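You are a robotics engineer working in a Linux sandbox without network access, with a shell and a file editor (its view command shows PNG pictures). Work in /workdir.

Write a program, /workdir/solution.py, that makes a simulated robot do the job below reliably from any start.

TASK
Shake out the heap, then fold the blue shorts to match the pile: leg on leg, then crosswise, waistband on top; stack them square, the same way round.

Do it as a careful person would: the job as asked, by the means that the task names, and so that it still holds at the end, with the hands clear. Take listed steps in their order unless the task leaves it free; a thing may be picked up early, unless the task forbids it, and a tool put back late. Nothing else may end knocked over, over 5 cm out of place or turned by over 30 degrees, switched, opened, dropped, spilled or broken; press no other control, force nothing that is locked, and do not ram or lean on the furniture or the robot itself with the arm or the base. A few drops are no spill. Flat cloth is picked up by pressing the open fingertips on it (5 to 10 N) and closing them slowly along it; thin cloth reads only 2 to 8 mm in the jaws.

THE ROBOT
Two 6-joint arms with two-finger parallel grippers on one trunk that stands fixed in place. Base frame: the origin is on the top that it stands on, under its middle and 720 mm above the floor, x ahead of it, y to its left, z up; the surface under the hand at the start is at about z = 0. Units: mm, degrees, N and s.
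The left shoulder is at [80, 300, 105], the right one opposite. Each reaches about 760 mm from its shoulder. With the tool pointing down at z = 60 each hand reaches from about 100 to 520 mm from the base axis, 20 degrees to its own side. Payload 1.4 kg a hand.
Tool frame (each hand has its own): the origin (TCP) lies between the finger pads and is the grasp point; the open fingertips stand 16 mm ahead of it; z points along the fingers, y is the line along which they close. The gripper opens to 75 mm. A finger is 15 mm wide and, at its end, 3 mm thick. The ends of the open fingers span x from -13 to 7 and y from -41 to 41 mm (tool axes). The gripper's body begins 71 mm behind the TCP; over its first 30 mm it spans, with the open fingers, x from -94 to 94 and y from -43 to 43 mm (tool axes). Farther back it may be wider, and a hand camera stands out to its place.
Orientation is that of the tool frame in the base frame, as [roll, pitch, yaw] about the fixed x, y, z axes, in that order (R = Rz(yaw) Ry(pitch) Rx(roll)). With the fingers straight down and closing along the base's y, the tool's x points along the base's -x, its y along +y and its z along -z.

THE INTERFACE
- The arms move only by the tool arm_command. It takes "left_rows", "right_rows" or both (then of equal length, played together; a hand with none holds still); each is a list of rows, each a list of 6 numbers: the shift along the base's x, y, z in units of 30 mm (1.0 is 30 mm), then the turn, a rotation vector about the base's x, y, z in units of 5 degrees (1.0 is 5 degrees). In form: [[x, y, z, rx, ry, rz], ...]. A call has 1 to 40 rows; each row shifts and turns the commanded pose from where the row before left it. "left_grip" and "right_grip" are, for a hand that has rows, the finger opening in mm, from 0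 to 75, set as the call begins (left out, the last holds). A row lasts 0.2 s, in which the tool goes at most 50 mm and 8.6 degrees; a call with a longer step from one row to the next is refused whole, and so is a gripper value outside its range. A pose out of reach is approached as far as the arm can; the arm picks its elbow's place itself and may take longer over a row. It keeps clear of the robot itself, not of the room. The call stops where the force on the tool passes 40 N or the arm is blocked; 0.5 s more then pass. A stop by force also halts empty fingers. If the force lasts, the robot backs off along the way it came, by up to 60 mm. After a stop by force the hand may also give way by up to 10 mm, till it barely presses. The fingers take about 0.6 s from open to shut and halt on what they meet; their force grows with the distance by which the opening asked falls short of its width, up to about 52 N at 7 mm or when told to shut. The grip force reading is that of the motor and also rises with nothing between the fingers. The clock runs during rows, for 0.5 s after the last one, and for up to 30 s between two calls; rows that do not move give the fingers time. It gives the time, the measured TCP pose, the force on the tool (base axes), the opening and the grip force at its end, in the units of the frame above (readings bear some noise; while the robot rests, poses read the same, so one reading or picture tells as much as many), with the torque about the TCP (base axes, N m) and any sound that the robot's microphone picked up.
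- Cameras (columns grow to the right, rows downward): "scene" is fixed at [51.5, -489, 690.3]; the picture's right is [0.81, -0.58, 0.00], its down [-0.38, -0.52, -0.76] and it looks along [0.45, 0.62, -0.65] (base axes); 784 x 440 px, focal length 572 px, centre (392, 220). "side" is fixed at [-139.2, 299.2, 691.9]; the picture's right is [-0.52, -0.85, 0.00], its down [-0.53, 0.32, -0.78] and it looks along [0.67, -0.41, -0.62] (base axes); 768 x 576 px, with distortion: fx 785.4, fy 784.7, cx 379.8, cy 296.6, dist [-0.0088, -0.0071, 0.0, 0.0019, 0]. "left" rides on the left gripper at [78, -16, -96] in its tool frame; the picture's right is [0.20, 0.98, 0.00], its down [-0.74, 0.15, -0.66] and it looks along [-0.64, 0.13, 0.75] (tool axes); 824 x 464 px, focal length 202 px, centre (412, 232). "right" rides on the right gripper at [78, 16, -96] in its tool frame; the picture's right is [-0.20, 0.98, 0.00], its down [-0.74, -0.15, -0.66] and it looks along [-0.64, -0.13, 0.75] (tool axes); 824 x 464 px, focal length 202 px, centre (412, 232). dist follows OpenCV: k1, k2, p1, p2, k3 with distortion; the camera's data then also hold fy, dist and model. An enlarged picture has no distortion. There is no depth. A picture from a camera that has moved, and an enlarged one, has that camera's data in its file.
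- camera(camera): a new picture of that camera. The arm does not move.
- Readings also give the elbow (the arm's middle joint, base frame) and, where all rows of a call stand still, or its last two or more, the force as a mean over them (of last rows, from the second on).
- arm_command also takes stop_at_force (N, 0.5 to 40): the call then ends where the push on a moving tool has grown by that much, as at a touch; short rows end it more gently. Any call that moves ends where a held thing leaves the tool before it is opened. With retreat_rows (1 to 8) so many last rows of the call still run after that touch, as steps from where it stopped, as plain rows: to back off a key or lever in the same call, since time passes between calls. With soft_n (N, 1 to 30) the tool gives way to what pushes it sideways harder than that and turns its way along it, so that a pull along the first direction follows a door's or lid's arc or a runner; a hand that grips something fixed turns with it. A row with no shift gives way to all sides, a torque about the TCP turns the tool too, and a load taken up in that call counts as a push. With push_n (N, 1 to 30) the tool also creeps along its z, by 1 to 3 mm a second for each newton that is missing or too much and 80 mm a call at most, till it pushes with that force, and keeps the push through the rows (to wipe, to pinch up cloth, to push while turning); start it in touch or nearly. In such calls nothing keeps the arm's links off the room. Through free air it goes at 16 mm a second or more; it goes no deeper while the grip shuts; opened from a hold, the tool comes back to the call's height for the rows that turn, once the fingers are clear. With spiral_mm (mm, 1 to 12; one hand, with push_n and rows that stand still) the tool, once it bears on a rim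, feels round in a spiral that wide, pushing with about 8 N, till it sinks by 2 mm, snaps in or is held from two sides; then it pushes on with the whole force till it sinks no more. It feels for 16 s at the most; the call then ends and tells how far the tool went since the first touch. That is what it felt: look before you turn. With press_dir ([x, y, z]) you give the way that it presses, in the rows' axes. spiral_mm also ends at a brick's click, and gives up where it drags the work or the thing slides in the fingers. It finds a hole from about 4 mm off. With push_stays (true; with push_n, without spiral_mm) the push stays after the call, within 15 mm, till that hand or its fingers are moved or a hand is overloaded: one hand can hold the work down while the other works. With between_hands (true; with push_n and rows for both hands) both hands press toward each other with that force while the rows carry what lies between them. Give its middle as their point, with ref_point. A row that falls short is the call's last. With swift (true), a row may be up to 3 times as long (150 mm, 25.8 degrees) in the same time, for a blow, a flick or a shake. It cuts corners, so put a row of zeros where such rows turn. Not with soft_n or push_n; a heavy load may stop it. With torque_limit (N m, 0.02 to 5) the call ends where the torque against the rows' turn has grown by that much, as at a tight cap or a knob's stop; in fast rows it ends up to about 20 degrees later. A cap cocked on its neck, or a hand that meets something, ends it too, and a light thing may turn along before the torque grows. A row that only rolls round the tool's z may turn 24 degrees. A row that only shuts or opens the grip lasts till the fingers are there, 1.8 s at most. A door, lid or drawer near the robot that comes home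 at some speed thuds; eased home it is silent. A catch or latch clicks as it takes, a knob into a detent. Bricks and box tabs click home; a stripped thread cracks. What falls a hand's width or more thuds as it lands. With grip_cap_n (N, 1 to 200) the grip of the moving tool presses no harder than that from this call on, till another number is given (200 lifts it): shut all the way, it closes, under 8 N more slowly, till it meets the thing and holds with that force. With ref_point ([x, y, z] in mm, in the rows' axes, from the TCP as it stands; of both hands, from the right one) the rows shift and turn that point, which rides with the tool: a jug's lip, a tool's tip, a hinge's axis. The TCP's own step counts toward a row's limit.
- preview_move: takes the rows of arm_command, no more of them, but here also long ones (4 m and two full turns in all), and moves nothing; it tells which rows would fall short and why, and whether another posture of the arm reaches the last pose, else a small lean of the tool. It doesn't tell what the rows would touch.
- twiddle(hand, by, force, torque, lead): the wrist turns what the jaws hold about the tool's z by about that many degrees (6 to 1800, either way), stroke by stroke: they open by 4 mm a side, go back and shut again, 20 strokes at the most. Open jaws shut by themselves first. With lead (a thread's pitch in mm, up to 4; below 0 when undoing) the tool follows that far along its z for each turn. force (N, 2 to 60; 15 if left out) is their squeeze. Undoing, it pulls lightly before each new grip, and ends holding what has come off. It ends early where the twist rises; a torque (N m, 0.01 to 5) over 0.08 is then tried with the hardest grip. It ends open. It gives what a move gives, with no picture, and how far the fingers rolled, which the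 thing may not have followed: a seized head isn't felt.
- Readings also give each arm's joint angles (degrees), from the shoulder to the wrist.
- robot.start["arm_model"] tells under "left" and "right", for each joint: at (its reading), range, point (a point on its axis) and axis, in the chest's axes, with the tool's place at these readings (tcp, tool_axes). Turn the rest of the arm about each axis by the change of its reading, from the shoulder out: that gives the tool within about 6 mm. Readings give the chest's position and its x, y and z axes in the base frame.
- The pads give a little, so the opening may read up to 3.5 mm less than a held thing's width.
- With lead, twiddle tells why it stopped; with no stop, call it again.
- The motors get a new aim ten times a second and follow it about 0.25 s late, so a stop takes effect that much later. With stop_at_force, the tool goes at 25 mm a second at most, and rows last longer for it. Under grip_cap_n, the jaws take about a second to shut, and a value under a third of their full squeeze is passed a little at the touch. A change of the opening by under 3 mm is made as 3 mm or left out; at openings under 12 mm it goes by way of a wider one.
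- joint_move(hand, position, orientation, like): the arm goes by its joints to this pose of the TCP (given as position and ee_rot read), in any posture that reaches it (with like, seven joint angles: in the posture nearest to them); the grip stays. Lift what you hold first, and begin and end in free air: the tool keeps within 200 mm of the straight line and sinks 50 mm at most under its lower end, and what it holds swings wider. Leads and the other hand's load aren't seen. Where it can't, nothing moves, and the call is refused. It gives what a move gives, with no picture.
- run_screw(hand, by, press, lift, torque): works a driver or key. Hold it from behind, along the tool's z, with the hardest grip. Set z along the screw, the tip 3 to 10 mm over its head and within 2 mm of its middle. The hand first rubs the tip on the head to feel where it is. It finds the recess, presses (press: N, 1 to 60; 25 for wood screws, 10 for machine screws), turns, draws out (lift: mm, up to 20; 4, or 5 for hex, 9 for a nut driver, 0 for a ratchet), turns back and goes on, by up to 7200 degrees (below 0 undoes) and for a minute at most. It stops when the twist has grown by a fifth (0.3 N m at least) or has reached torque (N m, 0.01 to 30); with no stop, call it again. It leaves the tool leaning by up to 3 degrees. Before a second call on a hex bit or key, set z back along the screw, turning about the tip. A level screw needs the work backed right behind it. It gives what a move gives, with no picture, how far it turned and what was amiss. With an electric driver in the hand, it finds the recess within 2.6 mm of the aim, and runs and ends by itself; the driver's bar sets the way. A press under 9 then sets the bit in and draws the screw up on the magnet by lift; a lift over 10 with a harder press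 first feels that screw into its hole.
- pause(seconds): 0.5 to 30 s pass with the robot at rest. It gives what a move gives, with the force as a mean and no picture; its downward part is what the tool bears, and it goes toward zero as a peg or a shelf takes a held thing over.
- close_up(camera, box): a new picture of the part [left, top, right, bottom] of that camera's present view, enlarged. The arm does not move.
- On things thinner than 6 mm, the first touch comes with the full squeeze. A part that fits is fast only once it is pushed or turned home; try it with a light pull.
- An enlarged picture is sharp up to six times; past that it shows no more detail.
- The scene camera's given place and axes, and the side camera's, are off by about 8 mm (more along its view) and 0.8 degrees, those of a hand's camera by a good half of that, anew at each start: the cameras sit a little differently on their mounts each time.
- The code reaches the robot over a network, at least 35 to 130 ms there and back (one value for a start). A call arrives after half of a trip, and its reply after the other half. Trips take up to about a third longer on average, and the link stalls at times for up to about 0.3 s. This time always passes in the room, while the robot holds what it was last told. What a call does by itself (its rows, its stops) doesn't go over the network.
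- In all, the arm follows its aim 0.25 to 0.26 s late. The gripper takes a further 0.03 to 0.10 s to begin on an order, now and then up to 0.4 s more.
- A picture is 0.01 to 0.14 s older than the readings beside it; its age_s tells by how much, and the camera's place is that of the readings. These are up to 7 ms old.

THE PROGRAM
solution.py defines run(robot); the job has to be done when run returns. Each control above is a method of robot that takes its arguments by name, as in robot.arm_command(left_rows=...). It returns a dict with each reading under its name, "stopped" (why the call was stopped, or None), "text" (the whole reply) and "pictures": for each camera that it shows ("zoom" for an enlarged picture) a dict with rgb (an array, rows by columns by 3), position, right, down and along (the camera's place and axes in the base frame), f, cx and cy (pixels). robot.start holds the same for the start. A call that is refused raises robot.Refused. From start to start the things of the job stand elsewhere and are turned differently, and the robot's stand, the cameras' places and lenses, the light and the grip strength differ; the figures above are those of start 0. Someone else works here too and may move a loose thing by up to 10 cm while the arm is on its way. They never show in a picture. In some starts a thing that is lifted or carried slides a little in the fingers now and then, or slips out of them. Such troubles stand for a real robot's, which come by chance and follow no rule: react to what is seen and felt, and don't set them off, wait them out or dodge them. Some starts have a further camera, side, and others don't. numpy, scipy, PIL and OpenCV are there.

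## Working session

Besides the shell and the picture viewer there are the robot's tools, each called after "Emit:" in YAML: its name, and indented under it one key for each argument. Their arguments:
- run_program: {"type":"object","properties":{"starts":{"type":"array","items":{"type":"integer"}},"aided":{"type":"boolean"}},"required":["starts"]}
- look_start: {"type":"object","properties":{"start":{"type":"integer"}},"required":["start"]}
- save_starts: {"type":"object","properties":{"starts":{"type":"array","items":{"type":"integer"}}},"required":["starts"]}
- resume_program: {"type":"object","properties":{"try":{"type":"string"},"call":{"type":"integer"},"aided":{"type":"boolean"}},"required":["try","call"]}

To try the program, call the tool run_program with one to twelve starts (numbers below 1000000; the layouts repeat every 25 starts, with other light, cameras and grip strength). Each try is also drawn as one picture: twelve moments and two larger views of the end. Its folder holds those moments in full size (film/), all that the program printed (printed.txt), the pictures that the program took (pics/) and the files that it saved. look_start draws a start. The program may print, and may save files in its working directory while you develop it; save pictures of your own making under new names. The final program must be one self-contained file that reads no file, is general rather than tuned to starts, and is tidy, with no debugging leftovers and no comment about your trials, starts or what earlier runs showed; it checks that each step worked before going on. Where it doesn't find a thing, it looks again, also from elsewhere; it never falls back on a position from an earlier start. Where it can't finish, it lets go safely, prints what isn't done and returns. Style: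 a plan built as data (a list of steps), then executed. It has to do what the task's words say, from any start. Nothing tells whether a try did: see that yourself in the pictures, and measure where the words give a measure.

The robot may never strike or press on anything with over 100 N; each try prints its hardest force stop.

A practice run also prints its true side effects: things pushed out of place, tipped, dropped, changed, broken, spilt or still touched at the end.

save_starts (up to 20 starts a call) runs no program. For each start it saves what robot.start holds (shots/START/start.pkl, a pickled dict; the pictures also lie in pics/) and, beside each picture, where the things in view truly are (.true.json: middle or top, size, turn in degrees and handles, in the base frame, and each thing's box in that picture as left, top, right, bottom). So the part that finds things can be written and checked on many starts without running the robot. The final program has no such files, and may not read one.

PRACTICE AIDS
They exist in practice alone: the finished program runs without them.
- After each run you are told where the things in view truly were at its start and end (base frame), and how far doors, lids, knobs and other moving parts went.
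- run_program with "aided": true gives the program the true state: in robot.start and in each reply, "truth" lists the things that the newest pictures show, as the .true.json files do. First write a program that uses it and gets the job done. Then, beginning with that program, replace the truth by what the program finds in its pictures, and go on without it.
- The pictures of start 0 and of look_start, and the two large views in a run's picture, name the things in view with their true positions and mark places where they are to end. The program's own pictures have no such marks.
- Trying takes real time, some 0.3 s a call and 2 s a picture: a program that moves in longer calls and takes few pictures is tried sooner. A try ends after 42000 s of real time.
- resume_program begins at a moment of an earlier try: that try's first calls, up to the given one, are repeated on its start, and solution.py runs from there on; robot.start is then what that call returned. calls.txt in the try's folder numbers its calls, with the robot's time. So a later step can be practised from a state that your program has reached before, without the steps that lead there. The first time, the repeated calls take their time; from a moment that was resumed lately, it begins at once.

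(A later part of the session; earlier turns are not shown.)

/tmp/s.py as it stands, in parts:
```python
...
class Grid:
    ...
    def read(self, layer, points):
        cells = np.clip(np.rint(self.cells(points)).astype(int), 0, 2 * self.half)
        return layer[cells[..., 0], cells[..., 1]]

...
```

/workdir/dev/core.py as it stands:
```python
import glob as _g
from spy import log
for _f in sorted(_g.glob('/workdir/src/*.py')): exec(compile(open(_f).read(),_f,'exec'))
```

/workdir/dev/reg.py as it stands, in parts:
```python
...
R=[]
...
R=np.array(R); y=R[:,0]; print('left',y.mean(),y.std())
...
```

```bash
cd /workdir; cat src/b_arms.py src/e_eyes.py
```

```text
# ---------------------------------------------------------------------------- the arms' geometry

BASES = np.array([[60.0, 300.0, 105.0], [60.0, -300.0, 105.0]])
JOINT_LOW = np.array([-145.0, -84.0, 30.0, -20.0, -55.0, -115.0])
JOINT_HIGH = np.array([145.0, 114.0, 170.0, 85.0, 55.0, 115.0])
JOINT_SPRING = np.radians([80.0, 80.0, 80.0, 10.0, 10.0, 10.0]) * 1000  # N mm a degree
FINGERTIP = 16.0
PARKED = np.array([[30, -10, 80, 80, 0, 0], [-30, -10, 80, 80, 0, 0]], float)
# Balls that wrap an arm: twelve along its links, then those of the hand in tool axes.
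HAND_BALLS = np.array([[[-40, 30, -75], [-40, -30, -75], [-25, 30, -35], [-25, -30, -35],
                        [0, 30, 5], [0, -30, 5], [25, -8 * side, -90], [78, -16 * side, -96],
                        [-75, 0, -90]] for side in (1, -1)], float)
BALL_RADII = np.array([45, 45, 35, 35, 58, 60, 48, 35, 40, 35, 54, 35,
                       35, 35, 20, 20, 10, 10, 12, 22, 20], float)
OFF_THE_TABLE = [4, 8, 9, 12, 13, 19, 20]


def skeleton(q):
    """Fingertip places, tool axes and ball centres for joint angles of shape (..., 2, 6)."""
    axes = spin(2, q[..., 0])
    shoulder = BASES + 20 * axes[..., 0]
    elbow = shoulder + 264 * (axes @ spin(1, q[..., 1]))[..., 2]
    wrist = elbow + 252.25 * (axes @ spin(1, q[..., 1] + q[..., 2] - 13.76))[..., 2]
    axes = axes @ spin(1, q[..., 1:4].sum(-1))
    knuckle = wrist + 74 * axes[..., 2]
    motor = knuckle - 50 * axes[..., 0]
    axes = axes @ spin(0, q[..., 4]) @ spin(2, q[..., 5])
    tcp = knuckle + 166.2 * axes[..., 2] + 43.95 * axes[..., 0]
    links = [0 * tcp + BASES - 70 * UP]
    links += [shoulder + (elbow - shoulder) * t for t in (0, 1 / 3, 2 / 3)]
    links += [elbow + (wrist - elbow) * t for t in (0, 0.25, 0.5, 0.75, 1)]
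    links += [knuckle, motor, knuckle + 50 * axes[..., 2]]
    hand = tcp[..., None, :] + HAND_BALLS @ np.swapaxes(axes, -1, -2)
    return tcp + FINGERTIP * axes[..., 2], axes, np.concatenate([np.stack(links, -2), hand], -2)


class Body:
    """The arms as they truly stand, their joints being off from the readings by these errors.

    The readings are zeroed so that they nearly give the hands' true places in the home posture.
    """

    def __init__(self, home, errors=0.0):
        self.home, self.errors = home, errors
        self.shift = 0.85 * (skeleton(home)[0] - skeleton(home + errors)[0])

    def __call__(self, q):
        tips, axes, balls = skeleton(q + self.errors)
        return tips + self.shift, axes, balls + self.shift[..., None, :]


def facing(axes):
    """The way a hand faces, away from its camera, once it is swung to point straight down."""
    return np.degrees(np.arctan2(-axes[..., 1, 0] - axes[..., 0, 1],
                                 axes[..., 1, 1] - axes[..., 0, 0]))


@dataclass
class Aim:
    """A place for the fingertips, and how the hand should stand there as far as it can."""
    point: np.ndarray
    yaw: float             # the way it faces; the jaws close across that
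    level: float = 0.0     # 1 where the jaws may slant no more than the lean asks
    lean: tuple = (0, 0)   # the level part of the way that the fingers point


class Planner:
    """Finds joint angles for both arms that keep clear of the robot, the table and the pile."""

    def __init__(self, body):
        self.body = body
        # Middle, radius and height of what stands on the table; at first the arms' own plates.
        self.bumps = [(base[:2], 110, 25) for base in BASES]

    def misfit(self, q, aims, near):
        """What is wrong with postures (n, 2, 6): the faults, and what is only less good."""
        tips, axes, balls = self.body(q)
        # The robot guards itself by the readings, so the arms are kept clear by those too.
        both = np.array([balls, skeleton(q)[2]])
        apart = norm(both[:, :, 0, 3:, None] - both[:, :, 1, None, 3:]).min(0)
        apart -= BALL_RADII[3:, None] + BALL_RADII[3:]
        own = norm(both[..., 9:, None, :] - both[..., None, :4, :]).min(0)
        own -= BALL_RADII[9:, None] + BALL_RADII[:4]
        pole = norm(both[..., :2]).min(0) - BALL_RADII
        out = ((balls[:, :, 9] - BASES)[..., :2] * along(q[..., 0])).sum(-1)
        body = balls[:, :, OFF_THE_TABLE]
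        height = body[..., 2] - BALL_RADII[OFF_THE_TABLE]
        for middle, radius, top in self.bumps:
            height = height - top * np.clip((radius + 60 - norm(body[..., :2] - middle)) / 60, 0, 1)
        angles = np.array([q, q + self.body.errors])
        # High up, where the arms move fast, an elbow that is nearly straight could snap through.
        low = JOINT_LOW + np.clip((tips[..., 2:] - 370) / 5, 0, 16) * np.eye(6)[2]
        hinges = [3 * (low - angles.min(0)), 3 * (angles.max(0) - JOINT_HIGH),
                  0.3 * (38 - apart.min(1)), 0.3 * (38 - apart.min(2)), 0.3 * (38 - own.min(3)),
                  0.3 * (90 - pole), 38 - out, 0.05 * (75 - out), 0.5 * (16 - height)]
        faults = [np.maximum(h, 0).reshape(len(q), -1) for h in hinges]
        wishes = []
        for h in (0, 1):
            aim = aims.get(h)
            wishes.append((q[:, h] - near[h]) * (0.01 if aim else 0.1))
            if aim:
                slant = axes[:, h, None, :, 1] @ at(aim.lean, -1)
                faults += [tips[:, h] - aim.point, 40 * aim.level * slant]
                wishes += [2.5 * (axes[:, h, :, 2] - unit(at(aim.lean, -1))), q[:, h, 4:5] / 50,
                           (1.2 + 4 * aim.level) * (along(facing(axes[:, h])) - along(aim.yaw))]
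        return np.hstack(faults), np.hstack(wishes)

    def solve(self, q, aims, near=None, rounds=8):
        """The best posture for the aims, from q on; a hand with no aim stays at near."""
        near = q if near is None else near
        probes = np.vstack([np.zeros(12), 0.02 * np.eye(12)]).reshape(13, 2, 6)
        for _ in range(rounds):
            r = np.hstack(self.misfit(q + probes, aims, near))
            slope = (r[1:] - r[0]) / 0.02
            steps = [np.linalg.solve(slope @ slope.T + d * np.eye(12), -slope @ r[0])
                     for d in (0.001, 0.005, 0.03, 0.3, 5.0)]
            trials = q + np.reshape(steps, (-1, 2, 6))
            mend = np.linalg.solve(slope @ slope.T + 0.3 * np.eye(12), slope)
            mends = np.hstack(self.misfit(trials, aims, near)) @ mend.T
            trials = np.concatenate([trials, trials - mends.reshape(-1, 2, 6), [q]])
            costs = (np.hstack(self.misfit(trials, aims, near)) ** 2).sum(1)
            q = trials[costs.argmin()]
            if costs[-1] - costs.min() < 0.003:
                break
        return q

    def cost(self, q, aims):
        faults, wishes = self.misfit(q[None], aims, q)
        return (faults ** 2).sum(), (wishes ** 2).sum()

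    def afresh(self, q, aims, tilt=0.0):
        """Like solve, but from where each aimed hand would stand alone, tilted outward so far."""
        guess = q.copy()
        for h, aim in aims.items():
            out, alone = aim.point[:2] - BASES[h, :2], PARKED.copy()
            far = np.clip(norm(out), 200, 600)
            roll = np.clip(wrap(heading(out) - aim.yaw), -110, 110)
            alone[h] = [heading(out), far / 6 - 25, 130 - far / 7, 70, 0, roll]
            lean = np.add(aim.lean, np.tan(np.radians(tilt)) * unit(out))
            guess[h] = self.solve(alone, {h: replace(aim, lean=lean)})[h]
        return self.solve(guess, aims, rounds=25)


# ---------------------------------------------------------------------------- moving the arms

SENSES = np.array([[-1, 1, 1, 1, -1, -1], [1, 1, 1, 1, 1, 1]])  # of the joints' readings
ZEROS = np.array([0, 0, 0, 0, 90, 0])
STRAIGHT = 12  # an elbow that reads less has snapped through, and rows can't bring it back
ADRIFT = 1.3  # a free hand with more lag than this has a command other than reckoned
SHORTFALL = re.compile(r"(left|right) hand .*?row (\d+).*?short by ([\d.]+) mm and ([\d.]+) deg")


def eased(length, step):
    """Fractions of a way, one for each row, that start and end gently."""
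    count = int(np.ceil(1.3 * length / step)) + 1
    t = np.arange(1, count + 1) / count
    return 0.4 * t + 0.6 * t * t * (3 - 2 * t)


class Arms:
    """Plays joint paths as rows, and makes up for the give in the joints."""

    def __init__(self, robot):
        self.robot, self.reading = robot, robot.start
        self.q = self.measured()      # where the arms are meant to be
        self.bias = np.zeros((2, 6))  # what is added to that in the commands
        self.sent = self.measured()   # where the commands stand
        self.unsure = set()           # the hands for which that is only a guess
        self.planner = Planner(Body(self.q))

    @property
    def body(self):
        return self.planner.body

    def measured(self):
        angles = np.array([self.reading[name + "_joint angles"] for name in HANDS])
        return (np.delete(angles, 2, axis=1) - ZEROS) * SENSES

    def tips(self):
        return self.body(self.measured())[0]

    def width(self, h):
        return self.reading[HANDS[h] + "_grip_width"]

    def strain(self, hands=(0, 1)):
        return max(norm(self.reading[HANDS[h] + "_wrist_force"]) for h in hands)

    def aim(self, h):
        tips, axes, _ = self.body(self.q)
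        return Aim(tips[h], facing(axes[h]))

    @staticmethod
    def rows(path):
        tips, axes, _ = skeleton(np.array(path))
        shifts = np.diff(tips - FINGERTIP * axes[..., 2], axis=0)
        turns = Rotation.from_matrix((axes[1:] @ np.swapaxes(axes[:-1], -1, -2)).reshape(-1, 3, 3))
        return np.dstack([shifts / 30, turns.as_rotvec(degrees=True).reshape(-1, 2, 3) / 5])

    @staticmethod
    def size(rows):
        """How long rows are, 1 being the longest plain row."""
        return np.maximum(norm(rows[..., :3]) / 1.63, norm(rows[..., 3:]) / 1.68).max(-1)

    def lag(self):
        """How far each hand is from its command, as a row's shift plus its turn."""
        return norm(self.rows([self.sent, self.measured()]).reshape(2, 2, 3)).sum(1) + 1e-6

    def play(self, path, grips=None, bias=None, swift=False, **options):
        """Goes through the postures, one a row, while the bias fades to the one given."""
        bias = self.bias if bias is None else bias
        ahead = list(path + np.linspace(self.bias, bias, len(path) + 1)[1:])
        options.update({HANDS[h] + "_grip": width for h, width in (grips or {}).items()})
        self.q, self.bias, stops = path[-1], bias, 0
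        while ahead:
            for h in np.flatnonzero(self.measured()[:, 2] < STRAIGHT):
                log("snapped", h)
                self.anchor(h, ahead[0])
            way, goals = [self.sent], [0]
            for i, q in enumerate(ahead):
                parts = int(self.size(self.rows([way[-1], q]))[0] / (2.7 if swift else 0.9)) + 1
                way += list(np.linspace(way[-1], q, parts + 1)[1:])
                goals += [i] * parts
            reached = goals[self.send(way[:41], options)]
            if not self.reading["stopped"]:
                ahead = ahead[reached + 1:]
                continue
            # An arm that only trailed too far behind is led on from where it has got to.
            self.sent, self.unsure = self.measured(), {0, 1}
            ahead, swift, stops = ahead[reached:], False, stops + 1
            if stops > 2 or "blocked" not in self.reading["stopped"] or self.strain() > 15:
                self.q, self.bias = self.measured(), np.zeros((2, 6))
                raise Trouble(f"the arms were stopped ({self.reading['stopped']})")

    def send(self, way, options):
        """Makes one call of a way; gives the number of rows that it ran."""
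        rows = self.rows(way)
        call = {name + "_rows": rows[:, h].tolist() for h, name in enumerate(HANDS)}
        if self.size(rows).max() > 1:
            call["swift"] = True
        self.reading = self.robot.arm_command(**call, **options)
        misses = SHORTFALL.findall(self.reading["text"])
        count = min((int(miss[1]) for miss in misses), default=len(rows))
        self.sent = way[count].copy()
        for name, _, mm, degrees in misses:
            h, short = HANDS.index(name), float(mm) / 30 + float(degrees) / 5
            self.sent[h] += (self.measured() - self.sent)[h] * short / max(short, self.lag()[h])
            self.unsure.add(h)
        return count

    def anchor(self, h, q):
        """Sets a hand's command to a posture outright, as rows can only shift it."""
        tips, axes, _ = skeleton(q)
        try:
            self.reading = self.robot.joint_move(
                hand=HANDS[h], position=(tips[h] - FINGERTIP * axes[h, :, 2]).tolist(),
                orientation=Rotation.from_matrix(axes[h]).as_euler("xyz", degrees=True).tolist(),
                like=np.insert(q[h] * SENSES[h] + ZEROS, 2, 0).tolist())
        except self.robot.Refused:
            log("anchor refused")
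            self.sent[h] = self.measured()[h]
        else:
            self.sent[h] = q[h]
            self.unsure.discard(h)
        log("anchor", h, self.lag().round(2))

    def wait(self, rows=1, grips=None, **options):
        self.play([self.q] * rows, grips, **options)

    def travel(self, goal, grips=None, clear=130):
        """Takes empty hands to a posture, keeping the fingertips high on the way."""
        start = self.q

        def postures(t, lead):
            shares = t[:, None] + np.outer(t * (1 - t), [lead, -lead])
            return start + (goal - start) * shares[..., None]

        # One arm goes ahead of the other where that keeps them farther apart.
        fine = np.linspace(0, 1, 21)
        lead = min((0, 0.5, -0.5, 1, -1), key=lambda lead: 30 * abs(lead) + (
            self.planner.misfit(postures(fine, lead), {}, start)[0] ** 2).sum())
        ends = self.body(np.array([start, goal]))[0]
        path = []
        for q in postures(eased(self.size(self.rows(postures(fine, lead))).sum(), 2.0), lead)[:-1]:
            tips, axes, _ = self.body(q)
            least = np.minimum(clear, (ends[..., 2] + 1.5 * norm((tips - ends)[..., :2])).min(0))
            aims = {h: Aim(at(tips[h], least[h]), facing(axes[h]), lean=axes[h, :2, 2])
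                    for h in (0, 1) if tips[h, 2] < least[h] - 1}
            path.append(self.planner.solve(q, aims))
        self.play(path + [goal], grips, np.zeros((2, 6)), swift=True)
        for h in grips or ():
            if h in self.unsure or self.lag()[h] > ADRIFT:
                log("adrift", h, self.lag().round(2))
                self.anchor(h, goal)

    def route(self, stops, step, q=None):
        """Postures that take the fingertips straight from stop to stop, each {hand: Aim}."""
        q = near = self.q if q is None else q
        tips, axes, _ = self.body(q)
        hands = list(stops[0])
        first = {h: replace(stops[0][h], point=tips[h], yaw=facing(axes[h])) for h in hands}
        table = np.array([[np.r_[s[h].point, s[h].yaw, s[h].level, s[h].lean] for h in hands]
                          for s in [first] + stops])
        table[..., 3] = np.unwrap(table[..., 3], period=360, axis=0)
        legs = np.diff(table, axis=0)
        marks = np.r_[0, np.cumsum((norm(legs[..., :3]) + abs(legs[..., 3])).max(1) + 1e-6)]
        path = []
        for mark in eased(marks[-1], step) * marks[-1]:
            row = np.apply_along_axis(lambda v: np.interp(mark, marks, v), 0, table)
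            aims = {h: Aim(v[:3], v[3], v[4] ** 4, v[5:]) for h, v in zip(hands, row)}
            near = np.array([q[h] if h in aims else near[h] for h in (0, 1)])
            q = self.planner.solve(q, aims, near)
            path.append(q)
        return path

    def carry(self, stops, step=40, grips=None, keep_bias=False):
        bias = self.bias.copy()
        if not keep_bias:
            bias[list(stops[0])] = 0
        self.play(self.route(stops, step), grips, bias, swift=step > 40)

    def settle(self, hands, within=2.5, tries=3):
        """Leads the commands on until the hands have got to where they are meant to be."""
        for _ in range(tries):
            lag = self.q - self.measured()
            off = norm(self.tips() - self.body(self.q)[0]) + abs(lag[:, 3:5]).max(1)
            late = [h for h in hands if off[h] > within + 1]
            if not late or self.strain(hands) > 12:
                return
            bias = self.bias.copy()
            bias[late] = np.clip(bias + lag, -6, 6)[late]
            self.play([self.q], bias=bias)

    def press(self, aims, force):
        """Sets the fingertips down, leading each joint on by what gives a push straight down."""
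        path = self.route([aims], 15)
        nudged = path[-1] + np.eye(6)[:, None, :] * 0.1
        rise = (self.body(nudged)[0] - self.body(path[-1])[0])[..., 2].T / np.radians(0.1)
        bias = self.bias.copy()
        bias[list(aims)] -= (force * rise / JOINT_SPRING)[list(aims)]
        self.play(path + path[-1:], bias=bias)


# ---------------------------------------------------------------------------- looking

# Postures from which the hands' cameras look down on the table; the first sees its middle best.
LOOKS = np.array([[[-24, -21, 53, 83, -4, -87], [-26, 5, 61, 82, -54, 93]],
                  [[26, 5, 61, 82, 54, -93], [24, -21, 53, 83, 4, 87]],
                  [[66, -17, 90, 83, 36, -108], [-70, -10, 80, 83, -36, 105]]], float)


class Eyes:
    """Takes pictures, and brings them all into one frame."""

    def __init__(self, robot, arms):
        self.robot, self.arms, self.marks, self.errors = robot, arms, [], np.zeros((2, 12))

    def take(self, h):
        data = self.robot.camera(camera=HANDS[h])["pictures"][HANDS[h]]
        picture = Picture(data, h, self.arms.measured(), self.arms.body.home)
        return picture.corrected(self.errors[h].copy())

    def enlarged(self, picture, points):
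        """A sharper picture of these points, from a camera that has not moved since."""
        uv, size = picture.pixels(points), np.array(picture.rgb.shape[1::-1])
        low = np.clip(uv.min(0) - 15, 0, size - 60)
        high = np.clip(uv.max(0) + 15, low + 60, size)
        data = self.robot.close_up(camera=HANDS[picture.h], box=[int(v) for v in (*low, *high)])
        large = Picture(data["pictures"]["zoom"], picture.h, picture.q, picture.home)
        large.place, large.axes, large.wood_blue = picture.place, picture.axes, picture.wood_blue
        return large

    def pose(self, looks, hands):
        goal = self.arms.q.copy()
        goal[list(hands)] = looks[list(hands)]
        self.arms.travel(goal, dict.fromkeys(hands, 75))
        self.arms.wait()
        return [self.take(h) for h in hands]

    def survey(self):
        """Pictures from all postures; their fit gives the errors of the joints and the cameras."""
        self.errors, chance = np.zeros((2, 12)), np.random.default_rng(0)
        pictures = [picture for looks in LOOKS[::-1] for picture in self.pose(looks, (0, 1))]
        seats = np.pad([mount_error(pictures[h::2]) for h in (0, 1)], [(0, 0), (6, 3)])
        # A fit that has locked on to chance likenesses is begun again from other errors.
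        for attempt in range(8):
            self.errors = seats + chance.normal(0, 0.6 * LASTING, (2, 12)) * (attempt > 0)
            self.marks = [Landmarks(p.corrected(self.errors[p.h].copy())) for p in pictures]
            self.errors += true_up(self.marks, lasting=LASTING)
            shares = [picture.agreement for picture in pictures]
            log("survey", np.round(shares, 2).tolist())
            if min(shares) > 0.15 and np.mean(shares) > 0.57 - 0.03 * attempt:
                self.arms.planner.body = Body(self.arms.body.home, self.errors[:, :6])
                return pictures
        raise Trouble("the pictures do not fit together")

    def look(self, looks, hands=(0, 1)):
        """Pictures from these postures, taken anew while one does not fit those of the survey."""
        for _ in range(3):
            pictures = self.pose(looks, hands)
            true_up([Landmarks(picture) for picture in pictures], self.marks, coarsest=7)
            log("agree", [round(p.agreement, 2) for p in pictures])
            if min(picture.agreement for picture in pictures) > 0.5:
                break
        return pictures


def bared(picture, view, point):
    """The area around a point where a view had cloth and a newer picture shows wood."""
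    grid = view.grid
    inside = grown(view.cloth, -7) & (norm(grid.points - point) < 180)
    cv2.fillPoly(picture.clear, [GRIPPER_OUTLINE], 0)
    return (picture.sort(grid.raised(view.z))[inside] < 0).sum() * grid.cell ** 2
```

```bash
cd /workdir; cat dev/exp.py; cat runs/056_start446/solution.py; cat runs/056_start446/log.txt | cut -c1-200 | head -40; cat dev/res.sh; cat V.txt; cat dev/mk.sh
```

```text
from core import *
from spy import *
def show(g,rgb): return np.ascontiguousarray(rgb[::-1,::-1,::-1])
def px(g,p): return (2*g.half-g.cells(p))[...,::-1].round().astype(np.int32)
class Exp(Job):
    def __init__(s,robot): s.r=Spy(robot); s.k=0; super().__init__(s.r)
    def draw(s,name,pts=(),polys=(),v=None):
        v=v or s.view; g=v.grid; A=[p.sample(g.raised(v.z)) for p in v.pictures]; w=np.array([ok*(1+(p.sort(g.raised(v.z))!=0))/(300+norm(g.points-p.place[:2])) for p,(c,ok) in zip(v.pictures,A)])
        im=show(g,np.choose(w.argmax(0)[...,None],[c for c,ok in A])*(w.max(0)>0)[...,None])
        for P in polys: cv2.polylines(im,[px(g,np.array(P))],True,(0,255,255),1)
        for p in pts: cv2.circle(im,tuple(int(c) for c in px(g,p)),2,(0,0,255),-1)
        if 'blue shorts' in s.r.truth:
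            for i,p in enumerate(s.oc()): cv2.putText(im,'0123n'[i],tuple(int(c) for c in px(g,p)+[-3,4]),0,.35,(255,255,255),1)
        cv2.putText(im,f'{start_no()} {name} #{s.r.n}',(3,16),0,.55,(0,255,255),2); cv2.imwrite(f'v{s.k:02d}_{name}.jpg',im); s.k+=1
        pickle.dump((s.r.n,g.middle,g.half*g.cell,v.z,[(p.place,p.axes) for p in v.pictures]),open(f'v{s.k-1:02d}_{name}.pkl','wb'))
    def peek(s): s.r.camera(camera='scene')
    def oc(s): t=s.r.truth['blue shorts']; return np.array(t['own_corners']+[t['neck']])
    def note(s,pics):
        g=Grid(s.pile.place([136,145]),(204,216),1.2,s.pile.angle); v=View(g,[s.eyes.enlarged(pics[-1],g.raised(50)[::20,::20].reshape(-1,3))],48)
        if 'folded shorts' not in s.r.truth: return s.draw('end',v=v)
        t=s.r.truth['folded shorts']; F=Frame(np.array(t['centre'][:2]),t['yaw']-90); F=Frame(F.place(-MIDDLE),F.angle); s.draw('end',[],[F.place(MIDDLE+np.array([[1,1],[1,-1],[-1,-1],[-1,1]])*[139,158.5])],v)
        log('end',np.c_[F.local(s.oc()),s.oc()[:,2]].round().astype(int).tolist(),'quad',F.local(np.array(s.r.truth['blue shorts']['corners'])).round().astype(int).tolist(),s.r.truth['blue shorts']['top_z'],'pile',F.local(s.pile.place(MIDDLE)).round()-MIDDLE,round(s.pile.angle-F.angle),t['centre'][:2])
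    def resume(s,run,start):
        from data import Run
        R=Run(run,start); R.survey(); e=s.eyes; e.errors=R.errors(); e.marks=R.marks; s.arms.planner.body=Body(R.q(0),e.errors[:,:6]); s.arms.q=LOOKS[0].copy(); s.arms.sent=LOOKS[0].copy()
        e.survey=lambda:[m.picture for m in R.marks]; see=s.see; s.see=lambda p:0; s.survey(); s.see=see
        P=[e.take(h) for h in(0,1)]; true_up([Landmarks(p) for p in P],e.marks); s.see(P)
import sys; sys.path.insert(0,'/workdir/dev')
from exp import *
RUNS={446:'047',401:'040',389:'042',392:'042',435:'047',376:'040'}
def run(robot):
    job=Exp(robot); s=start_no(); job.resume(RUNS[s],s)
    carry_out(job,PLAN[-5:],(Trouble,robot.Refused))
pile Frame(origin=array([ 168.7, -418.8]), angle=np.float64(0.3164490973453553)) 0.955768005098789
#1 t=None real=4 cpu=2.15 camera left ([[490, 1, 1], [518, -82, 0], [314, 326, 28], [307, 253, 5], [160, 285, 13]], 0.43, 36.0)
#2 t=None real=5 cpu=0.00 camera right ([[490, 1, 1], [518, -82, 0], [314, 326, 28], [307, 253, 5], [160, 285, 13]], 0.43, 36.0)
#3 t=None real=7 cpu=0.76 close_up left [536, 0, 824, 284] ([[490, 1, 1], [518, -82, 0], [314, 326, 28], [307, 253, 5], [160, 285, 13]], 0.43, 36.0)
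#4 t=None real=7 cpu=0.00 close_up right [0, 17, 354, 239] ([[490, 1, 1], [518, -82, 0], [314, 326, 28], [307, 253, 5], [160, 285, 13]], 0.43, 36.0)
halved -76 1.1 [-3. -7.] [459.1 285.2]
pinch 11.0 [[-26.0, 42.0, 73.0, 65.0, 3.0, -30.0], [71.0, 26.0, 98.0, 45.0, 24.0, 66.0]] {0: (array([415.,  92.,   0.]), 4, 5), 1: (array([228.,  71.,   0.]), 4, 5)}
#5 t=188.9 real=10 cpu=0.28 14 {'swift': True, 'left_grip': 75.0, 'right_grip': 75.0} L[409.  96.  82.] F[ 0. -1. -0.] w74.6/0 R[219.  69.  74.] F[0. 0. 1.] w74.6/0 n[160 285  13] 
#6 t=None real=11 cpu=0.00 camera left ([[490, 1, 1], [518, -82, 0], [314, 326, 28], [307, 253, 5], [160, 285, 13]], 0.43, 36.0)
#7 t=None real=12 cpu=0.01 camera right ([[490, 1, 1], [518, -82, 0], [314, 326, 28], [307, 253, 5], [160, 285, 13]], 0.43, 36.0)
#8 t=190.3 real=15 cpu=0.04 3  L[407.  92.  52.] F[-2.  0.  0.] w74.6/0 R[223.  67.  47.] F[-0. -0.  1.] w74.6/0 n[160 285  13] 
#9 t=191.2 real=23 cpu=0.00 1  L[406.  89.  39.] F[-2.  1. -1.] w74.6/0 R[222.  66.  36.] F[-1.  0.  1.] w74.6/0 n[160 285  13] 
#10 t=192.0 real=32 cpu=0.00 1  L[412.  91.  39.] F[-2.  0. -0.] w74.6/0 R[222.  66.  36.] F[ 1. -1.  1.] w74.6/0 n[160 285  13] 
offs [[1.0, -0.0, -3.0], [-1.0, 0.0, -1.0]]
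#11 t=193.6 real=56 cpu=0.03 5  L[413.  93.  20.] F[-2.  1.  7.] w74.6/0 R[222.  66.  22.] F[-3. -4. 16.] w74.4/0 n[161 285  14] 
#12 t=197.3 real=117 cpu=0.11 12 {'grip_cap_n': 25, 'left_grip': 0, 'right_grip': 0} L[414. 117.  21.] F[-0. -2. 12.] w13.2/9 R[223. 100.  22.] F[-2. -3. 15.] w15.6/5 n[168 287  16] 
#13 t=198.4 real=136 cpu=0.00 1 {'grip_cap_n': 45, 'left_grip': 0, 'right_grip': 0} L[415. 118.  22.] F[-0. -2. 12.] w6.4/43 R[225.  99.  22.] F[-1. -3. 15.] w6.2/47 n[170 284  18] 
#14 t=199.2 real=149 cpu=0.00 1 {'grip_cap_n': 200, 'left_grip': 0, 'right_grip': 0} L[415. 117.  22.] F[ 0. -2. 13.] w6.4/43 R[225.  99.  22.] F[-2. -4. 14.] w6.2/48 n[170 285  18] 
TRY 7 {0: (1.5, 75, 6.4, array([ 5. , 25.6,  4.2])), 1: (3.5, 75, 6.2, array([ 1.6, 34.6, 10. ]))}
#15 t=200.2 real=166 cpu=0.03 2  L[413. 114.  24.] F[ 0. -0.  4.] w6.2/43 R[226. 100.  25.] F[0. 1. 4.] w6.2/46 n[170 285  18] 
thick 6.2
grips [[238.0, 229.0], [204.0, 41.0]] 186 187
across -7 250 12 138
#16 t=206.6 real=237 cpu=0.40 27 {'swift': True} L[ 219. -176.  328.] F[ 2. -8. -2.] w5.9/42 R[ 219. -371.  316.] F[-1.  7.  2.] w5.9/46 n[ 185 -392  109] 
#17 t=None real=238 cpu=0.00 camera scene ([[287, -161, 115], [296, -127, 162], [177, -245, 100], [242, -253, 112], [191, -395, 108]], 0.11, 339.0)
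span 190 [ -77.   22.   45.   74.  -32. -113.] [75. 65. -4.]
#18 t=211.7 real=303 cpu=0.20 21  L[ 372. -184.   96.] F[-2.  3. -0.] w5.7/41 R[ 369. -376.   83.] F[-3.  0. -0.] w5.7/45 n[ 171 -407   64] 
#19 t=212.5 real=314 cpu=0.00 1  L[ 374. -184.   89.] F[-2.  2.  0.] w5.9/41 R[ 372. -375.   82.] F[-3.  0. -0.] w5.7/45 n[ 174 -408   64] 
#20 t=213.3 real=326 cpu=0.00 1  L[ 377. -187.   87.] F[-3.  3.  1.] w5.9/41 R[ 375. -375.   81.] F[-4. -0.  1.] w5.9/45 n[ 176 -408   64] 
placed 52 [[220.0, 228.0], [208.0, 46.0]] [67. 66.]
#21 t=214.3 real=336 cpu=0.00 1 {'left_grip': 30, 'right_grip': 30} L[ 378. -188.   85.] F[-1.  1.  2.] w29.9/0 R[ 382. -374.   81.] F[-1. -0. -0.] w29.9/0 n[ 173 -408   63] 
#22 t=215.9 real=351 cpu=0.04 5  L[ 380. -187.  138.] F[ 1.  0. -0.] w29.9/0 R[ 408. -371.  153.] F[-1. -0. -1.] w29.9/0 n[ 176 -409   62] 
#23 t=219.5 real=358 cpu=0.05 15 {'swift': True, 'left_grip': 75, 'right_grip': 75} L[423. 296. 404.] F[2. 1. 0.] w75.0/0 R[ 251. -177.  484.] F[ 1. -1. -1.] w75.0/0 n[ 176 -409   62] 
#24 t=220.3 real=359 cpu=0.00 1  L[422. 296. 405.] F[ 0.  1. -0.] w75.0/0 R[ 252. -178.  485.] F[ 0. -1. -2.] w75.0/0 n[ 176 -409   62] 
#25 t=None real=360 cpu=0.00 camera left ([[267, -162, 46], [288, -114, 48], [174, -251, 63], [223, -258, 48], [176, -409, 62]], 0.28, 93.0)
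#26 t=None real=360 cpu=0.00 camera right ([[267, -162, 46], [288, -114, 48], [174, -251, 63], [223, -258, 48], [176, -409, 62]], 0.28, 93.0)
agree [np.float64(0.82), np.float64(0.74)]
#27 t=223.7 real=364 cpu=0.78 9 {'swift': True, 'right_grip': 75} L[422. 296. 405.] F[ 0. -0.  1.] w75.0/0 R[ 277. -520.  351.] F[-0. -1.  0.] w75.0/0 n[ 176 -409   62] 
#28 t=224.4 real=364 cpu=0.00 1  L[422. 296. 405.] F[1. 0. 1.] w75.0/0 R[ 278. -517.  353.] F[0. 0. 1.] w75.0/0 n[ 176 -409   62] 
#29 t=None real=365 cpu=0.00 camera right ([[267, -162, 46], [288, -114, 48], [174, -251, 63], [223, -258, 48], [176, -409, 62]], 0.28, 93.0)
D=$(ls -d runs/$1_*); date; sed 's/array//g; s/  */ /g; s/\.0\b//g' $D/log.txt | grep -E "^(TRY|grips|hang|placed|let|TROUBLE|span|halved|state)" | cut -c1-220
dict(pull=50,inset=31,lean=2,way=30)
for s in "$@"; do python3 dev/mock2.py $s; echo == $s; grep -v "camera\|shift\|pressed\|shut" /tmp/mock/log.txt | awk '/TROUBLE/{print;next} /^pinch/{if($2>6)print;next} {for(i=1;i<=NF;i++) if($i=="fault" && ($(i+1)>100 || $(i+3)>28)) print}' | sed 's/F\[0 0 0\]//g' | cut -c1-240; done
```

```bash
cd /workdir; for d in runs/03[5-9]_* runs/04* runs/05*; do if grep -q "Could not" $d/printed.txt 2>/dev/null; then echo "$d: $(grep -c 'Could not' $d/printed.txt) | $(grep 'Could not' $d/printed.txt | sed 's/.*: //' | cut -c1-42 | uniq -c | tr -s ' ' | tr '\n' ';' | cut -c1-260) | $(tail -1 $d/printed.txt | cut -c1-20)"; fi; done; ls -d runs/03[5-9]_* runs/04* runs/05* | sed 's/_start.*//' | uniq -c | tr '\n' ' '
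```

```text
runs/035_start313: 6 |  2 the jaws did not catch all of the cloth.; 4 the cloth is out of reach.; | Not done: spread the
runs/035_start338: 4 |  1 the hands did not hold the waistband.; 3 the waistband does not show.; | Not done: spread the
runs/036_start352: 4 |  1 the hands did not hold the waistband.; 3 the waistband does not show.; | Not done: spread the
runs/036_start354: 1 |  1 an edge of the shorts lies 27 mm from the ; | Not done: have the s
runs/036_start358: 1 |  1 an edge of the shorts lies 27 mm from the ; | Not done: have the s
runs/036_start359: 2 |  1 the hands held only a part of the waistban; 1 an edge of the shorts lies 25 mm from the ; | Not done: have the s
runs/036_start363: 4 |  4 the cloth is out of reach.; | Not done: spread the
runs/036_start388: 4 |  4 the cloth is out of reach.; | Not done: spread the
runs/037_start338: 6 |  6 the hands held only a part of the waistban; | Not done: spread the
runs/037_start362: 1 |  1 the force on the tool passed its limit at ; | The shorts lie folde
runs/037_start367: 2 |  2 a leg lies doubled over.; | The shorts lie folde
runs/037_start368: 1 |  1 a leg lies doubled over.; | The shorts lie folde
runs/037_start369: 1 |  1 the right hand holds no cloth.; | The shorts lie folde
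runs/037_start373: 1 |  1 the jaws did not catch all of the cloth.; | The shorts lie folde
runs/039_start402: 1 |  1 a leg lies doubled over.; | The shorts lie folde
runs/039_start404: 3 |  2 the hands held only a part of the waistban; 1 an edge of the shorts lies 29 mm from the ; | Not done: have the s
runs/039_start409: 3 |  3 a hand did not get to the cloth.; | Not done: lay the le
runs/039_start410: 6 |  2 a leg lies doubled over.; 1 the held thing left the tool; the commande; 1 a leg lies doubled over.; 2 the jaws did not catch all of the cloth.; | Not done: spread the
runs/040_start375: 1 |  1 an edge of the shorts lies 85 mm from the ; | Not done: have the s
runs/040_start376: 1 |  1 the held thing left the tool; the commande; | The shorts lie folde
runs/040_start377: 1 |  1 the jaws did not catch all of the cloth.; | The shorts lie folde
runs/040_start379: 3 |  1 the jaws did not catch all of the cloth.; 1 the cloth is out of reach.; 1 an edge of the shorts lies 79 mm from the ; | Not done: have the s
runs/040_start380: 1 |  1 the force on the tool passed its limit at ; | The shorts lie folde
runs/040_start404: 5 |  2 a leg lies doubled over.; 2 the jaws did not catch all of the cloth.; 1 an edge of the shorts lies 26 mm from the ; | Not done: have the s
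runs/040_start405: 1 |  1 an edge of the shorts lies 27 mm from the ; | Not done: have the s
runs/040_start409: 1 |  1 the jaws did not catch all of the cloth.; | The shorts lie folde
runs/042_start387: 12 |  1 they lie askew.; 1 the hands held only a part of the waistban; 1 the jaws did not catch all of the cloth.; 4 the hands held only a part of the waistban; 3 the cloth is out of reach.; 2 the arm was blocked; the commanded pose is; | Not done: spread the
runs/042_start389: 2 |  1 a leg lies doubled over.; 1 the jaws did not catch all of the cloth.; | The shorts lie folde
runs/042_start392: 1 |  1 the jaws did not catch all of the cloth.; | The shorts lie folde
runs/043_start376: 8 |  5 the hands held only a part of the waistban; 1 the arm was blocked (hand on the other arm; 2 the hands held only a part of the waistban; | The shorts lie folde
runs/043_start379: 1 |  1 the jaws did not catch all of the cloth.; | The shorts lie folde
runs/043_start387: 11 |  1 a leg lies doubled over.; 1 row 2 steps farther than a row can; nothin; 7 the cloth is out of reach.; 2 the arm was blocked; the commanded pose is; | Not done: spread the
runs/043_start396: 10 |  3 the jaws did not catch all of the cloth.; 2 the hands held only a part of the waistban; 3 the jaws did not catch all of the cloth.; 2 the hands held only a part of the waistban; | Not done: spread the
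runs/043_start399: 1 |  1 an edge of the shorts lies 25 mm from the ; | Not done: have the s
runs/044_start426: 1 |  1 the hands held only a part of the waistban; | The shorts lie folde
runs/044_start427: 12 |  1 the jaws did not catch all of the cloth.; 1 the legs do not lie on each other.; 1 the hands held only a part of the waistban; 1 the jaws did not catch all of the cloth.; 3 the hands held only a part of the waistban; 1 the jaws did not catch all of the cloth | Not done: spread the
runs/044_start428: 1 |  1 an edge of the shorts lies 33 mm from the ; | Not done: have the s
runs/044_start432: 1 |  1 a leg lies doubled over.; | The shorts lie folde
runs/044_start434: 2 |  1 the jaws did not catch all of the cloth.; 1 an edge of the shorts lies 30 mm from the ; | Not done: have the s
runs/046_start428: 1 |  1 an edge of the shorts lies 27 mm from the ; | Not done: have the s
runs/047_start437: 1 |  1 an edge of the shorts lies 37 mm from the ; | Not done: have the s
runs/047_start439: 1 |  1 a leg lies doubled over.; | The shorts lie folde
runs/047_start440: 1 |  1 a leg lies doubled over.; | The shorts lie folde
runs/047_start444: 2 |  2 a leg lies doubled over.; | The shorts lie folde
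runs/047_start446: 1 |  1 an edge of the shorts lies 27 mm from the ; | Not done: have the s
runs/048_start448: 4 |  3 the jaws did not catch all of the cloth.; 1 an edge of the shorts lies 47 mm from the ; | Not done: have the s
runs/048_start451: 1 |  1 the hands held only a part of the waistban; | The shorts lie folde
runs/048_start453: 1 |  1 the jaws did not catch all of the cloth.; | The shorts lie folde
runs/048_start454: 1 |  1 the held thing left the tool; the commande; | The shorts lie folde
runs/048_start455: 3 |  1 a leg lies over the waistband.; 1 the hands held only a part of the waistban; 1 a leg lies doubled over.; | The shorts lie folde
runs/048_start458: 1 |  1 the jaws did not catch all of the cloth.; | The shorts lie folde
runs/056_start446: 1 |  1 an edge of the shorts lies 27 mm from the ; | Not done: have the s
runs/057_start460: 2 |  2 the jaws did not catch all of the cloth.; | The shorts lie folde
runs/057_start463: 10 |  2 the hands held only a part of the waistban; 1 a leg lies over the waistband.; 1 the hands held only a part of the waistban; 1 the hands did not hold the waistband.; 2 the hands held only a part of the waistban; 1 a leg lies over the waistband.; 1 the hands  | Not done: spread the
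runs/057_start469: 11 |  1 a leg lies doubled over.; 1 the legs do not lie on each other.; 7 the hands held only a part of the waistban; 1 the held thing left the tool; the commande; 1 the hands held only a part of the waistban; | Not done: spread the
     12 runs/035      12 runs/036      12 runs/037       4 runs/038      12 runs/039      12 runs/040       2 runs/041      12 runs/042      12 runs/043      12 runs/044       1 runs/046      12 runs/047      12 runs/048       1 runs/052       1 runs/053       2 runs/054       1 runs/055       1 runs/056      12 runs/057 
```

```bash
cd /workdir; for d in runs/04[2367]_* runs/05[56]*; do [ -f $d/log.txt ] || continue; echo "$(basename $d) $(grep -h '^grips' $d/log.txt | tail -1 | sed 's/\.0//g;s/, /,/g') $(grep -h '^across' $d/log.txt | tail -1) $(grep -h '^placed' $d/log.txt | tail -1| cut -d' ' -f2) $(grep -h '^end' $d/log.txt | head -1 | sed 's/quad.*pile//; s/, /,/g; s/\[ */[/g'| cut -c1-150)"; done
```

```text
042_start381 grips [[261,235],[225,35]] 198 198 across -11 261 10 134 10 end [[66,267,54],[142,287,44],[2,163,76],[6,163,56],[7,-6,57]]  [2. 2.] -1 [441.0,-355.0]
042_start382 grips [[254,248],[229,38]] 206 203 across -7 276 8 132 10 end [[58,283,52],[128,276,44],[4,169,67],[10,200,63],[-6,20,44]]  [2. -9.] -1 [338.0,-361.0]
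042_start383 grips [[250,230],[226,52]] 174 181 across -1 258 13 136 10 end [[57,269,52],[127,267,44],[9,167,60],[22,207,52],[-5,27,40]]  [1. -7.] 0 [443.0,-360.0]
042_start384 grips [[253,241],[217,48]] 192 192 across -2 267 11 136 10 end [[94,282,57],[123,281,44],[22,158,83],[33,140,45],[17,12,58]]  [4. 1.] 0 [449.0,-299.0]
042_start385 grips [[257,246],[225,48]] 196 199 across 0 268 11 137 10 end [[91,293,62],[130,284,44],[25,151,73],[1,176,50],[11,0,60]]  [1. 0.] -1 [450.0,-295.0]
042_start386 grips [[255,242],[224,48]] 191 195 across 0 269 11 135 10 end [[80,281,53],[124,274,44],[28,157,100],[51,139,44],[21,-4,60]]  [0. 1.] -1 [388.0,-271.0]
042_start387 grips [[256,248],[224,48]] 198 198 across -1 272 10 136 10 end [[116,284,59],[154,286,44],[5,143,56],[63,147,62],[30,-22,50]]  [-1. -7.] -2 [447.0,-342.0]
042_start389 grips [[250,236],[221,33]] 201 202 across -16 276 6 128 10 end [[111,270,44],[90,257,44],[43,168,71],[39,188,68],[35,2,48]]  [4. 1.] -1 [346.0,-314.0]
042_start390 grips [[254,239],[223,42]] 195 201 across -4 269 10 132 10 end [[89,292,44],[126,237,43],[9,159,65],[33,145,47],[8,-7,48]]  [2. 4.] -1 [335.0,-343.0]
042_start391 grips [[250,241],[219,48]] 190 190 across -1 267 11 135 10 end [[104,291,45],[152,284,43],[1,169,78],[37,161,44],[14,2,57]]  [3. 0.] -1 [394.0,-256.0]
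042_start392 grips [[244,228],[222,51]] 173 172 across -2 272 10 129 10 end [[73,288,52],[117,270,44],[17,150,84],[45,128,43],[26,-16,54]]  [4. 1.] -1 [388.0,-245.0]
042_start393 grips [[243,245],[222,45]] 196 196 across -3 273 9 133 10 end [[79,281,43],[122,258,44],[-6,162,80],[42,142,43],[2,-2,54]]  [4. -4.] -1 [349.0,-272.0]
043_start375 grips [[254,235],[217,42]] 192 196 across -6 263 11 134 2 end [[69,282,59],[120,271,44],[-10,167,60],[-17,163,40],[-5,-8,55]]  [1. 0.] 0 [439.0,-299.0]
043_start376 grips [[253,241],[221,56]] 182 184 across -2 270 10 139 2 end [[88,245,43],[137,241,49],[-10,155,73],[-18,184,49],[-5,26,61]]  [6. 1.] 0 [329.0,-240.0]
043_start377 grips [[250,237],[213,51]] 185 186 across 0 262 12 137 2 end [[66,282,42],[111,270,44],[-6,155,55],[29,144,44],[3,-9,53]]  [0. 2.] 0 [357.0,-284.0]
043_start378 grips [[255,233],[226,46]] 184 189 across 0 263 12 131 2 end [[78,271,54],[129,280,44],[5,143,82],[7,178,65],[8,-3,52]]  [2. -2.] -1 [391.0,-302.0]
043_start379 grips [[252,237],[222,53]] 181 189 across -1 266 11 136 2 end [[82,280,44],[153,290,44],[16,159,100],[13,175,43],[-20,33,39]]  [-1. -9.] -1 [434.0,-359.0]
043_start380 grips [[249,247],[227,42]] 201 200 across -3 275 9 132 2 end [[59,276,52],[96,252,44],[0,150,72],[-13,151,35],[9,-21,55]]  [3. 0.] -1 [404.0,-276.0]
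043_start387    
043_start394 grips [[257,241],[221,53]] 186 185 across 1 267 11 137 2 end [[88,238,43],[131,225,44],[-13,150,75],[6,156,47],[14,-16,54]]  [3. -5.] -1 [338.0,-340.0]
043_start395 grips [[251,233],[217,50]] 181 184 across 1 264 12 133 2 end [[85,283,50],[134,274,44],[-16,163,52],[45,136,45],[-10,-9,53]]  [2. -2.] -1 [394.0,-249.0]
043_start396    
043_start398 grips [[258,243],[221,43]] 198 198 across -3 267 11 135 2 end [[73,280,58],[107,283,44],[-2,168,64],[-15,163,41],[-9,-6,57]]  [2. 0.] -1 [439.0,-285.0]
043_start399 grips [[254,238],[221,60]] 176 177 across 8 265 13 136 2 end [[95,294,44],[127,269,44],[-2,144,68],[28,119,44],[-4,-10,57]]  [2. -2.] -1 [383.0,-287.0]
046_start428    end [[94,273,44],[122,279,44],[11,117,68],[21,126,48],[36,-38,54]]  [0. 0.] 0 [391.0,-302.0]
047_start427 grips [[252,236],[219,50]] 184 187 across -1 262 12 139 2 end [[97,295,44],[152,275,44],[-18,156,73],[29,153,46],[5,25,57]]  [2. 2.] 0 [357.0,-284.0]
047_start435 grips [[252,236],[226,54]] 179 183 across 1 257 13 143 2 end [[95,281,60],[146,307,43],[7,143,81],[21,125,46],[21,-7,58]]  [1. 1.] -1 [450.0,-295.0]
047_start436 grips [[256,245],[221,47]] 196 197 across -2 271 10 139 2 end [[62,287,44],[153,270,44],[17,149,73],[33,177,52],[13,10,45]]  [2. 1.] -1 [388.0,-271.0]
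047_start437 grips [[259,238],[222,42]] 194 199 across -7 266 10 138 2 end [[69,297,53],[129,285,44],[0,171,78],[9,162,56],[-1,1,50]]  [0. 3.] -2 [447.0,-342.0]
047_start439 grips [[247,242],[220,47]] 192 194 across -1 270 10 137 2 end [[97,288,47],[156,262,44],[-6,163,70],[32,157,44],[-3,-3,49]]  [4. 2.] -1 [346.0,-314.0]
047_start440 grips [[257,237],[221,47]] 188 194 across -2 268 11 136 2 end [[67,293,48],[119,256,44],[10,166,71],[14,184,56],[2,17,48]]  [2. 5.] -2 [335.0,-343.0]
047_start441 grips [[255,246],[223,51]] 193 190 across 1 268 11 140 2 end [[91,292,44],[129,283,45],[9,149,79],[-4,162,48],[15,-2,58]]  [3. 1.] -1 [394.0,-256.0]
047_start442 grips [[251,240],[224,46]] 190 190 across -5 271 10 137 2 end [[68,279,55],[131,291,44],[-15,157,66],[27,138,46],[-4,-5,49]]  [1. -1.] -1 [388.0,-245.0]
047_start443 grips [[250,235],[215,50]] 183 181 across -1 268 11 136 2 end [[80,267,44],[140,282,44],[7,167,64],[22,155,54],[20,4,56]]  [3. -1.] -1 [349.0,-272.0]
047_start444 grips [[253,238],[228,52]] 182 187 across 1 270 11 136 2 end [[95,274,44],[141,257,44],[10,157,63],[19,142,43],[13,-9,49]]  [4. -5.] -1 [338.0,-340.0]
047_start445 grips [[248,239],[223,44]] 192 193 across -3 268 10 136 2 end [[57,274,53],[120,266,44],[-2,169,77],[6,175,50],[-4,5,52]]  [3. 0.] 0 [394.0,-249.0]
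047_start446 grips [[244,227],[214,38]] 186 189 across -7 252 13 137 12 end [[56,281,30],[103,309,43],[1,183,84],[26,177,51],[0,25,63]]  [4. 1.] -1 [300.0,-274.0]
055_start389 grips [[232,229],[216,40]] 185 182 across -7 281 6 122 2 end [[57,266,35],[91,223,44],[14,173,78],[13,185,48],[-14,12,45]]  [4. 1.] -1 [346.0,-314.0]
056_start446 grips [[238,229],[204,41]] 186 187 across -7 250 12 138 52 end [[105,258,46],[127,305,48],[10,170,63],[59,162,48],[10,12,62]]  [4. 1.] -1 [300.0,-274.0]
```

```bash
cd /workdir; cat > /tmp/hc.py <<'E'
import glob,re,ast,numpy as np
for d in sorted(glob.glob('runs/047_*')+glob.glob('runs/043_*')):
    L=open(d+'/log.txt').read().split('\n')
    I=[i for i,l in enumerate(L) if l.startswith('halved')]
    if not I: continue
    i=I[-1]; ang=float(L[i].split()[1])
    j=max(k for k in range(i) if '([[' in L[k] and 'camera' in L[k])
    c=np.array(ast.literal_eval(L[j][L[j].index('([['):])[0],float)
    a=np.radians(ang); R=np.array([[np.cos(a),np.sin(a)],[-np.sin(a),np.cos(a)]])
    print(d[5:],np.c_[(c[:4,:2]-c[4,:2])@R.T,c[:4,2]].round().astype(int).tolist(),L[i][:60])
E
python3 /tmp/hc.py; cat dev/reg.py | head -30
```

```text
043_start375 [[447, 262, 13], [456, 251, 33], [-6, 170, 26], [-6, 176, 19]] halved -80 7.5 [-8.9 -6.2] [465.  279.6]
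043_start376 [[471, 222, 11], [453, 227, 21], [-2, 132, 41], [3, 151, 16]] halved -75 -0.1 [-7.9 -5.3] [484.5 281.4]
043_start377 [[459, 263, 4], [446, 269, 18], [-2, 162, 1], [53, 143, 1]] halved -82 0.5 [-4.4 -8.6] [473.4 275.8]
043_start378 [[468, 229, 13], [444, 249, 11], [-9, 146, 46], [-2, 179, 24]] halved -79 -0.3 [-3.4 -3. ] [492.6 279.1]
043_start379 [[476, 244, 12], [450, 249, 15], [-1, 154, 23], [45, 119, 1]] halved -81 0.4 [-3.3 -6.6] [489.1 280. ]
043_start380 [[455, 264, 13], [463, 234, 18], [10, 170, 45], [-11, 169, 7]] halved -81 0.6 [-5.3 -3.7] [476.1 289.4]
043_start394 [[456, 261, 4], [434, 267, 20], [-23, 167, 6], [43, 135, 1]] halved -80 1.7 [-6.8 -4.7] [478.4 279.4]
043_start395 [[456, 264, 13], [452, 269, 20], [-16, 173, 9], [100, 109, 2]] halved -82 3.3 [-5.5 -6.2] [468.1 275.7]
043_start398 [[448, 213, 2], [453, 254, 15], [3, 168, 36], [-5, 162, 17]] halved -80 1.0 [-2.6 -6.1] [474.3 282.2]
043_start399 [[458, 249, 10], [459, 240, 17], [8, 152, 15], [68, 109, 3]] halved -80 6.5 [-4.8 -2.4] [466.  276.7]
047_start427 [[448, 240, 6], [424, 260, 15], [-37, 149, 17], [36, 101, 1]] halved -80 3.6 [-16.1  -6.7] [475.5 279. ]
047_start435 [[433, 244, 1], [435, 277, 12], [-17, 156, 29], [-23, 172, 13]] halved -82 7.8 [ -8.9 -14.6] [465.3 279.4]
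047_start436 [[466, 243, 13], [447, 256, 14], [-10, 142, 12], [93, 98, 1]] halved -81 -0.8 [-4.3 -4.4] [489.9 281. ]
047_start437 [[465, 254, 3], [446, 271, 23], [-3, 171, 32], [9, 164, 13]] halved -81 -3.1 [-4.5 -7.5] [480.9 281. ]
047_start439 [[467, 254, 14], [442, 262, 22], [-6, 170, 9], [92, 120, 2]] halved -80 0.6 [-4.  -8.1] [475.7 279.2]
047_start440 [[477, 260, 3], [454, 255, 24], [1, 153, 32], [12, 165, 14]] halved -80 -0.7 [-4.1 -2.6] [485.4 279.2]
047_start441 [[435, 265, 4], [430, 266, 14], [-20, 153, 30], [-32, 174, 21]] halved -82 7.8 [-8.1 -7.6] [468.8 279.8]
047_start442 [[484, 240, 11], [462, 254, 15], [-5, 155, 6], [86, 124, 4]] halved -81 1.7 [-6.6 -5.4] [485.4 281. ]
047_start443 [[462, 263, 4], [448, 259, 16], [-10, 166, 35], [-11, 169, 22]] halved -79 -0.4 [-3.4 -6.8] [484.3 279.4]
047_start444 [[467, 262, 2], [441, 255, 27], [-1, 162, 21], [30, 137, 1]] halved -79 1.6 [-5.4 -4.3] [477.2 281.1]
047_start445 [[467, 255, 6], [451, 266, 19], [-11, 164, 37], [1, 166, 9]] halved -80 2.0 [-12.8  -4.7] [478.1 281.4]
047_start446 [[355, 251, 1], [443, 259, 0], [-3, 159, 28], [67, 135, 5]] halved -76 0.9 [-3.5 -6.7] [459.  285.5]
import glob,re,numpy as np
np.set_printoptions(suppress=True,precision=2,linewidth=200)
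num=lambda l:[float(x) for x in re.findall(r'-?\d+\.?\d*',l)]
R=[]
for d in sorted(glob.glob('runs/04[237]_*')+glob.glob('runs/05[56]_*')):
    T=open(d+'/log.txt').read().split('\n'); g=lambda k:[num(l) for l in T if l.startswith(k)]
    if not g('placed') or not g('end [['): continue
    h,gr,ac,pl,e=g('halved')[-1],g('grips')[-1],g('across')[-1],g('placed')[-1],g('end [[')[0]
    oc=np.reshape(e[:15],(5,3)); q=np.reshape(e[15:23],(4,2))
    if abs(oc[4,:2]).max()>60: continue
    left=max(oc[:2,1].max(),q[:,1].max()); shift=(pl[2]+pl[4])/2-(gr[1]+gr[3])/2
    lack=g('lack')[0][0]+(3 if '042' in d else 0)*0
    R.append([left,h[5],ac[1],ac[0],gr[0]-gr[2],shift,pl[1]-pl[3],oc[4,1],h[4],ac[2]]); print(d[5:],np.round(R[-1]),lack)
R=np.array(R); y=R[:,0]; print('left',y.mean(),y.std())
names='ymax outer inner gslant shift pslant neck xmax slant'.split()
for cols in ([1],[2],[4],[5],[1,2],[1,5],[1,4,5],[1,2,4,5],[1,2,4,5,6],[7],[9],[1,9]):
    A=np.c_[R[:,cols]-R[:,cols].mean(0),np.ones(len(R))]; c=np.linalg.lstsq(A,y,rcond=None)[0]; print([names[k-1] for k in cols],c,(y-A@c).std().round(1))
```

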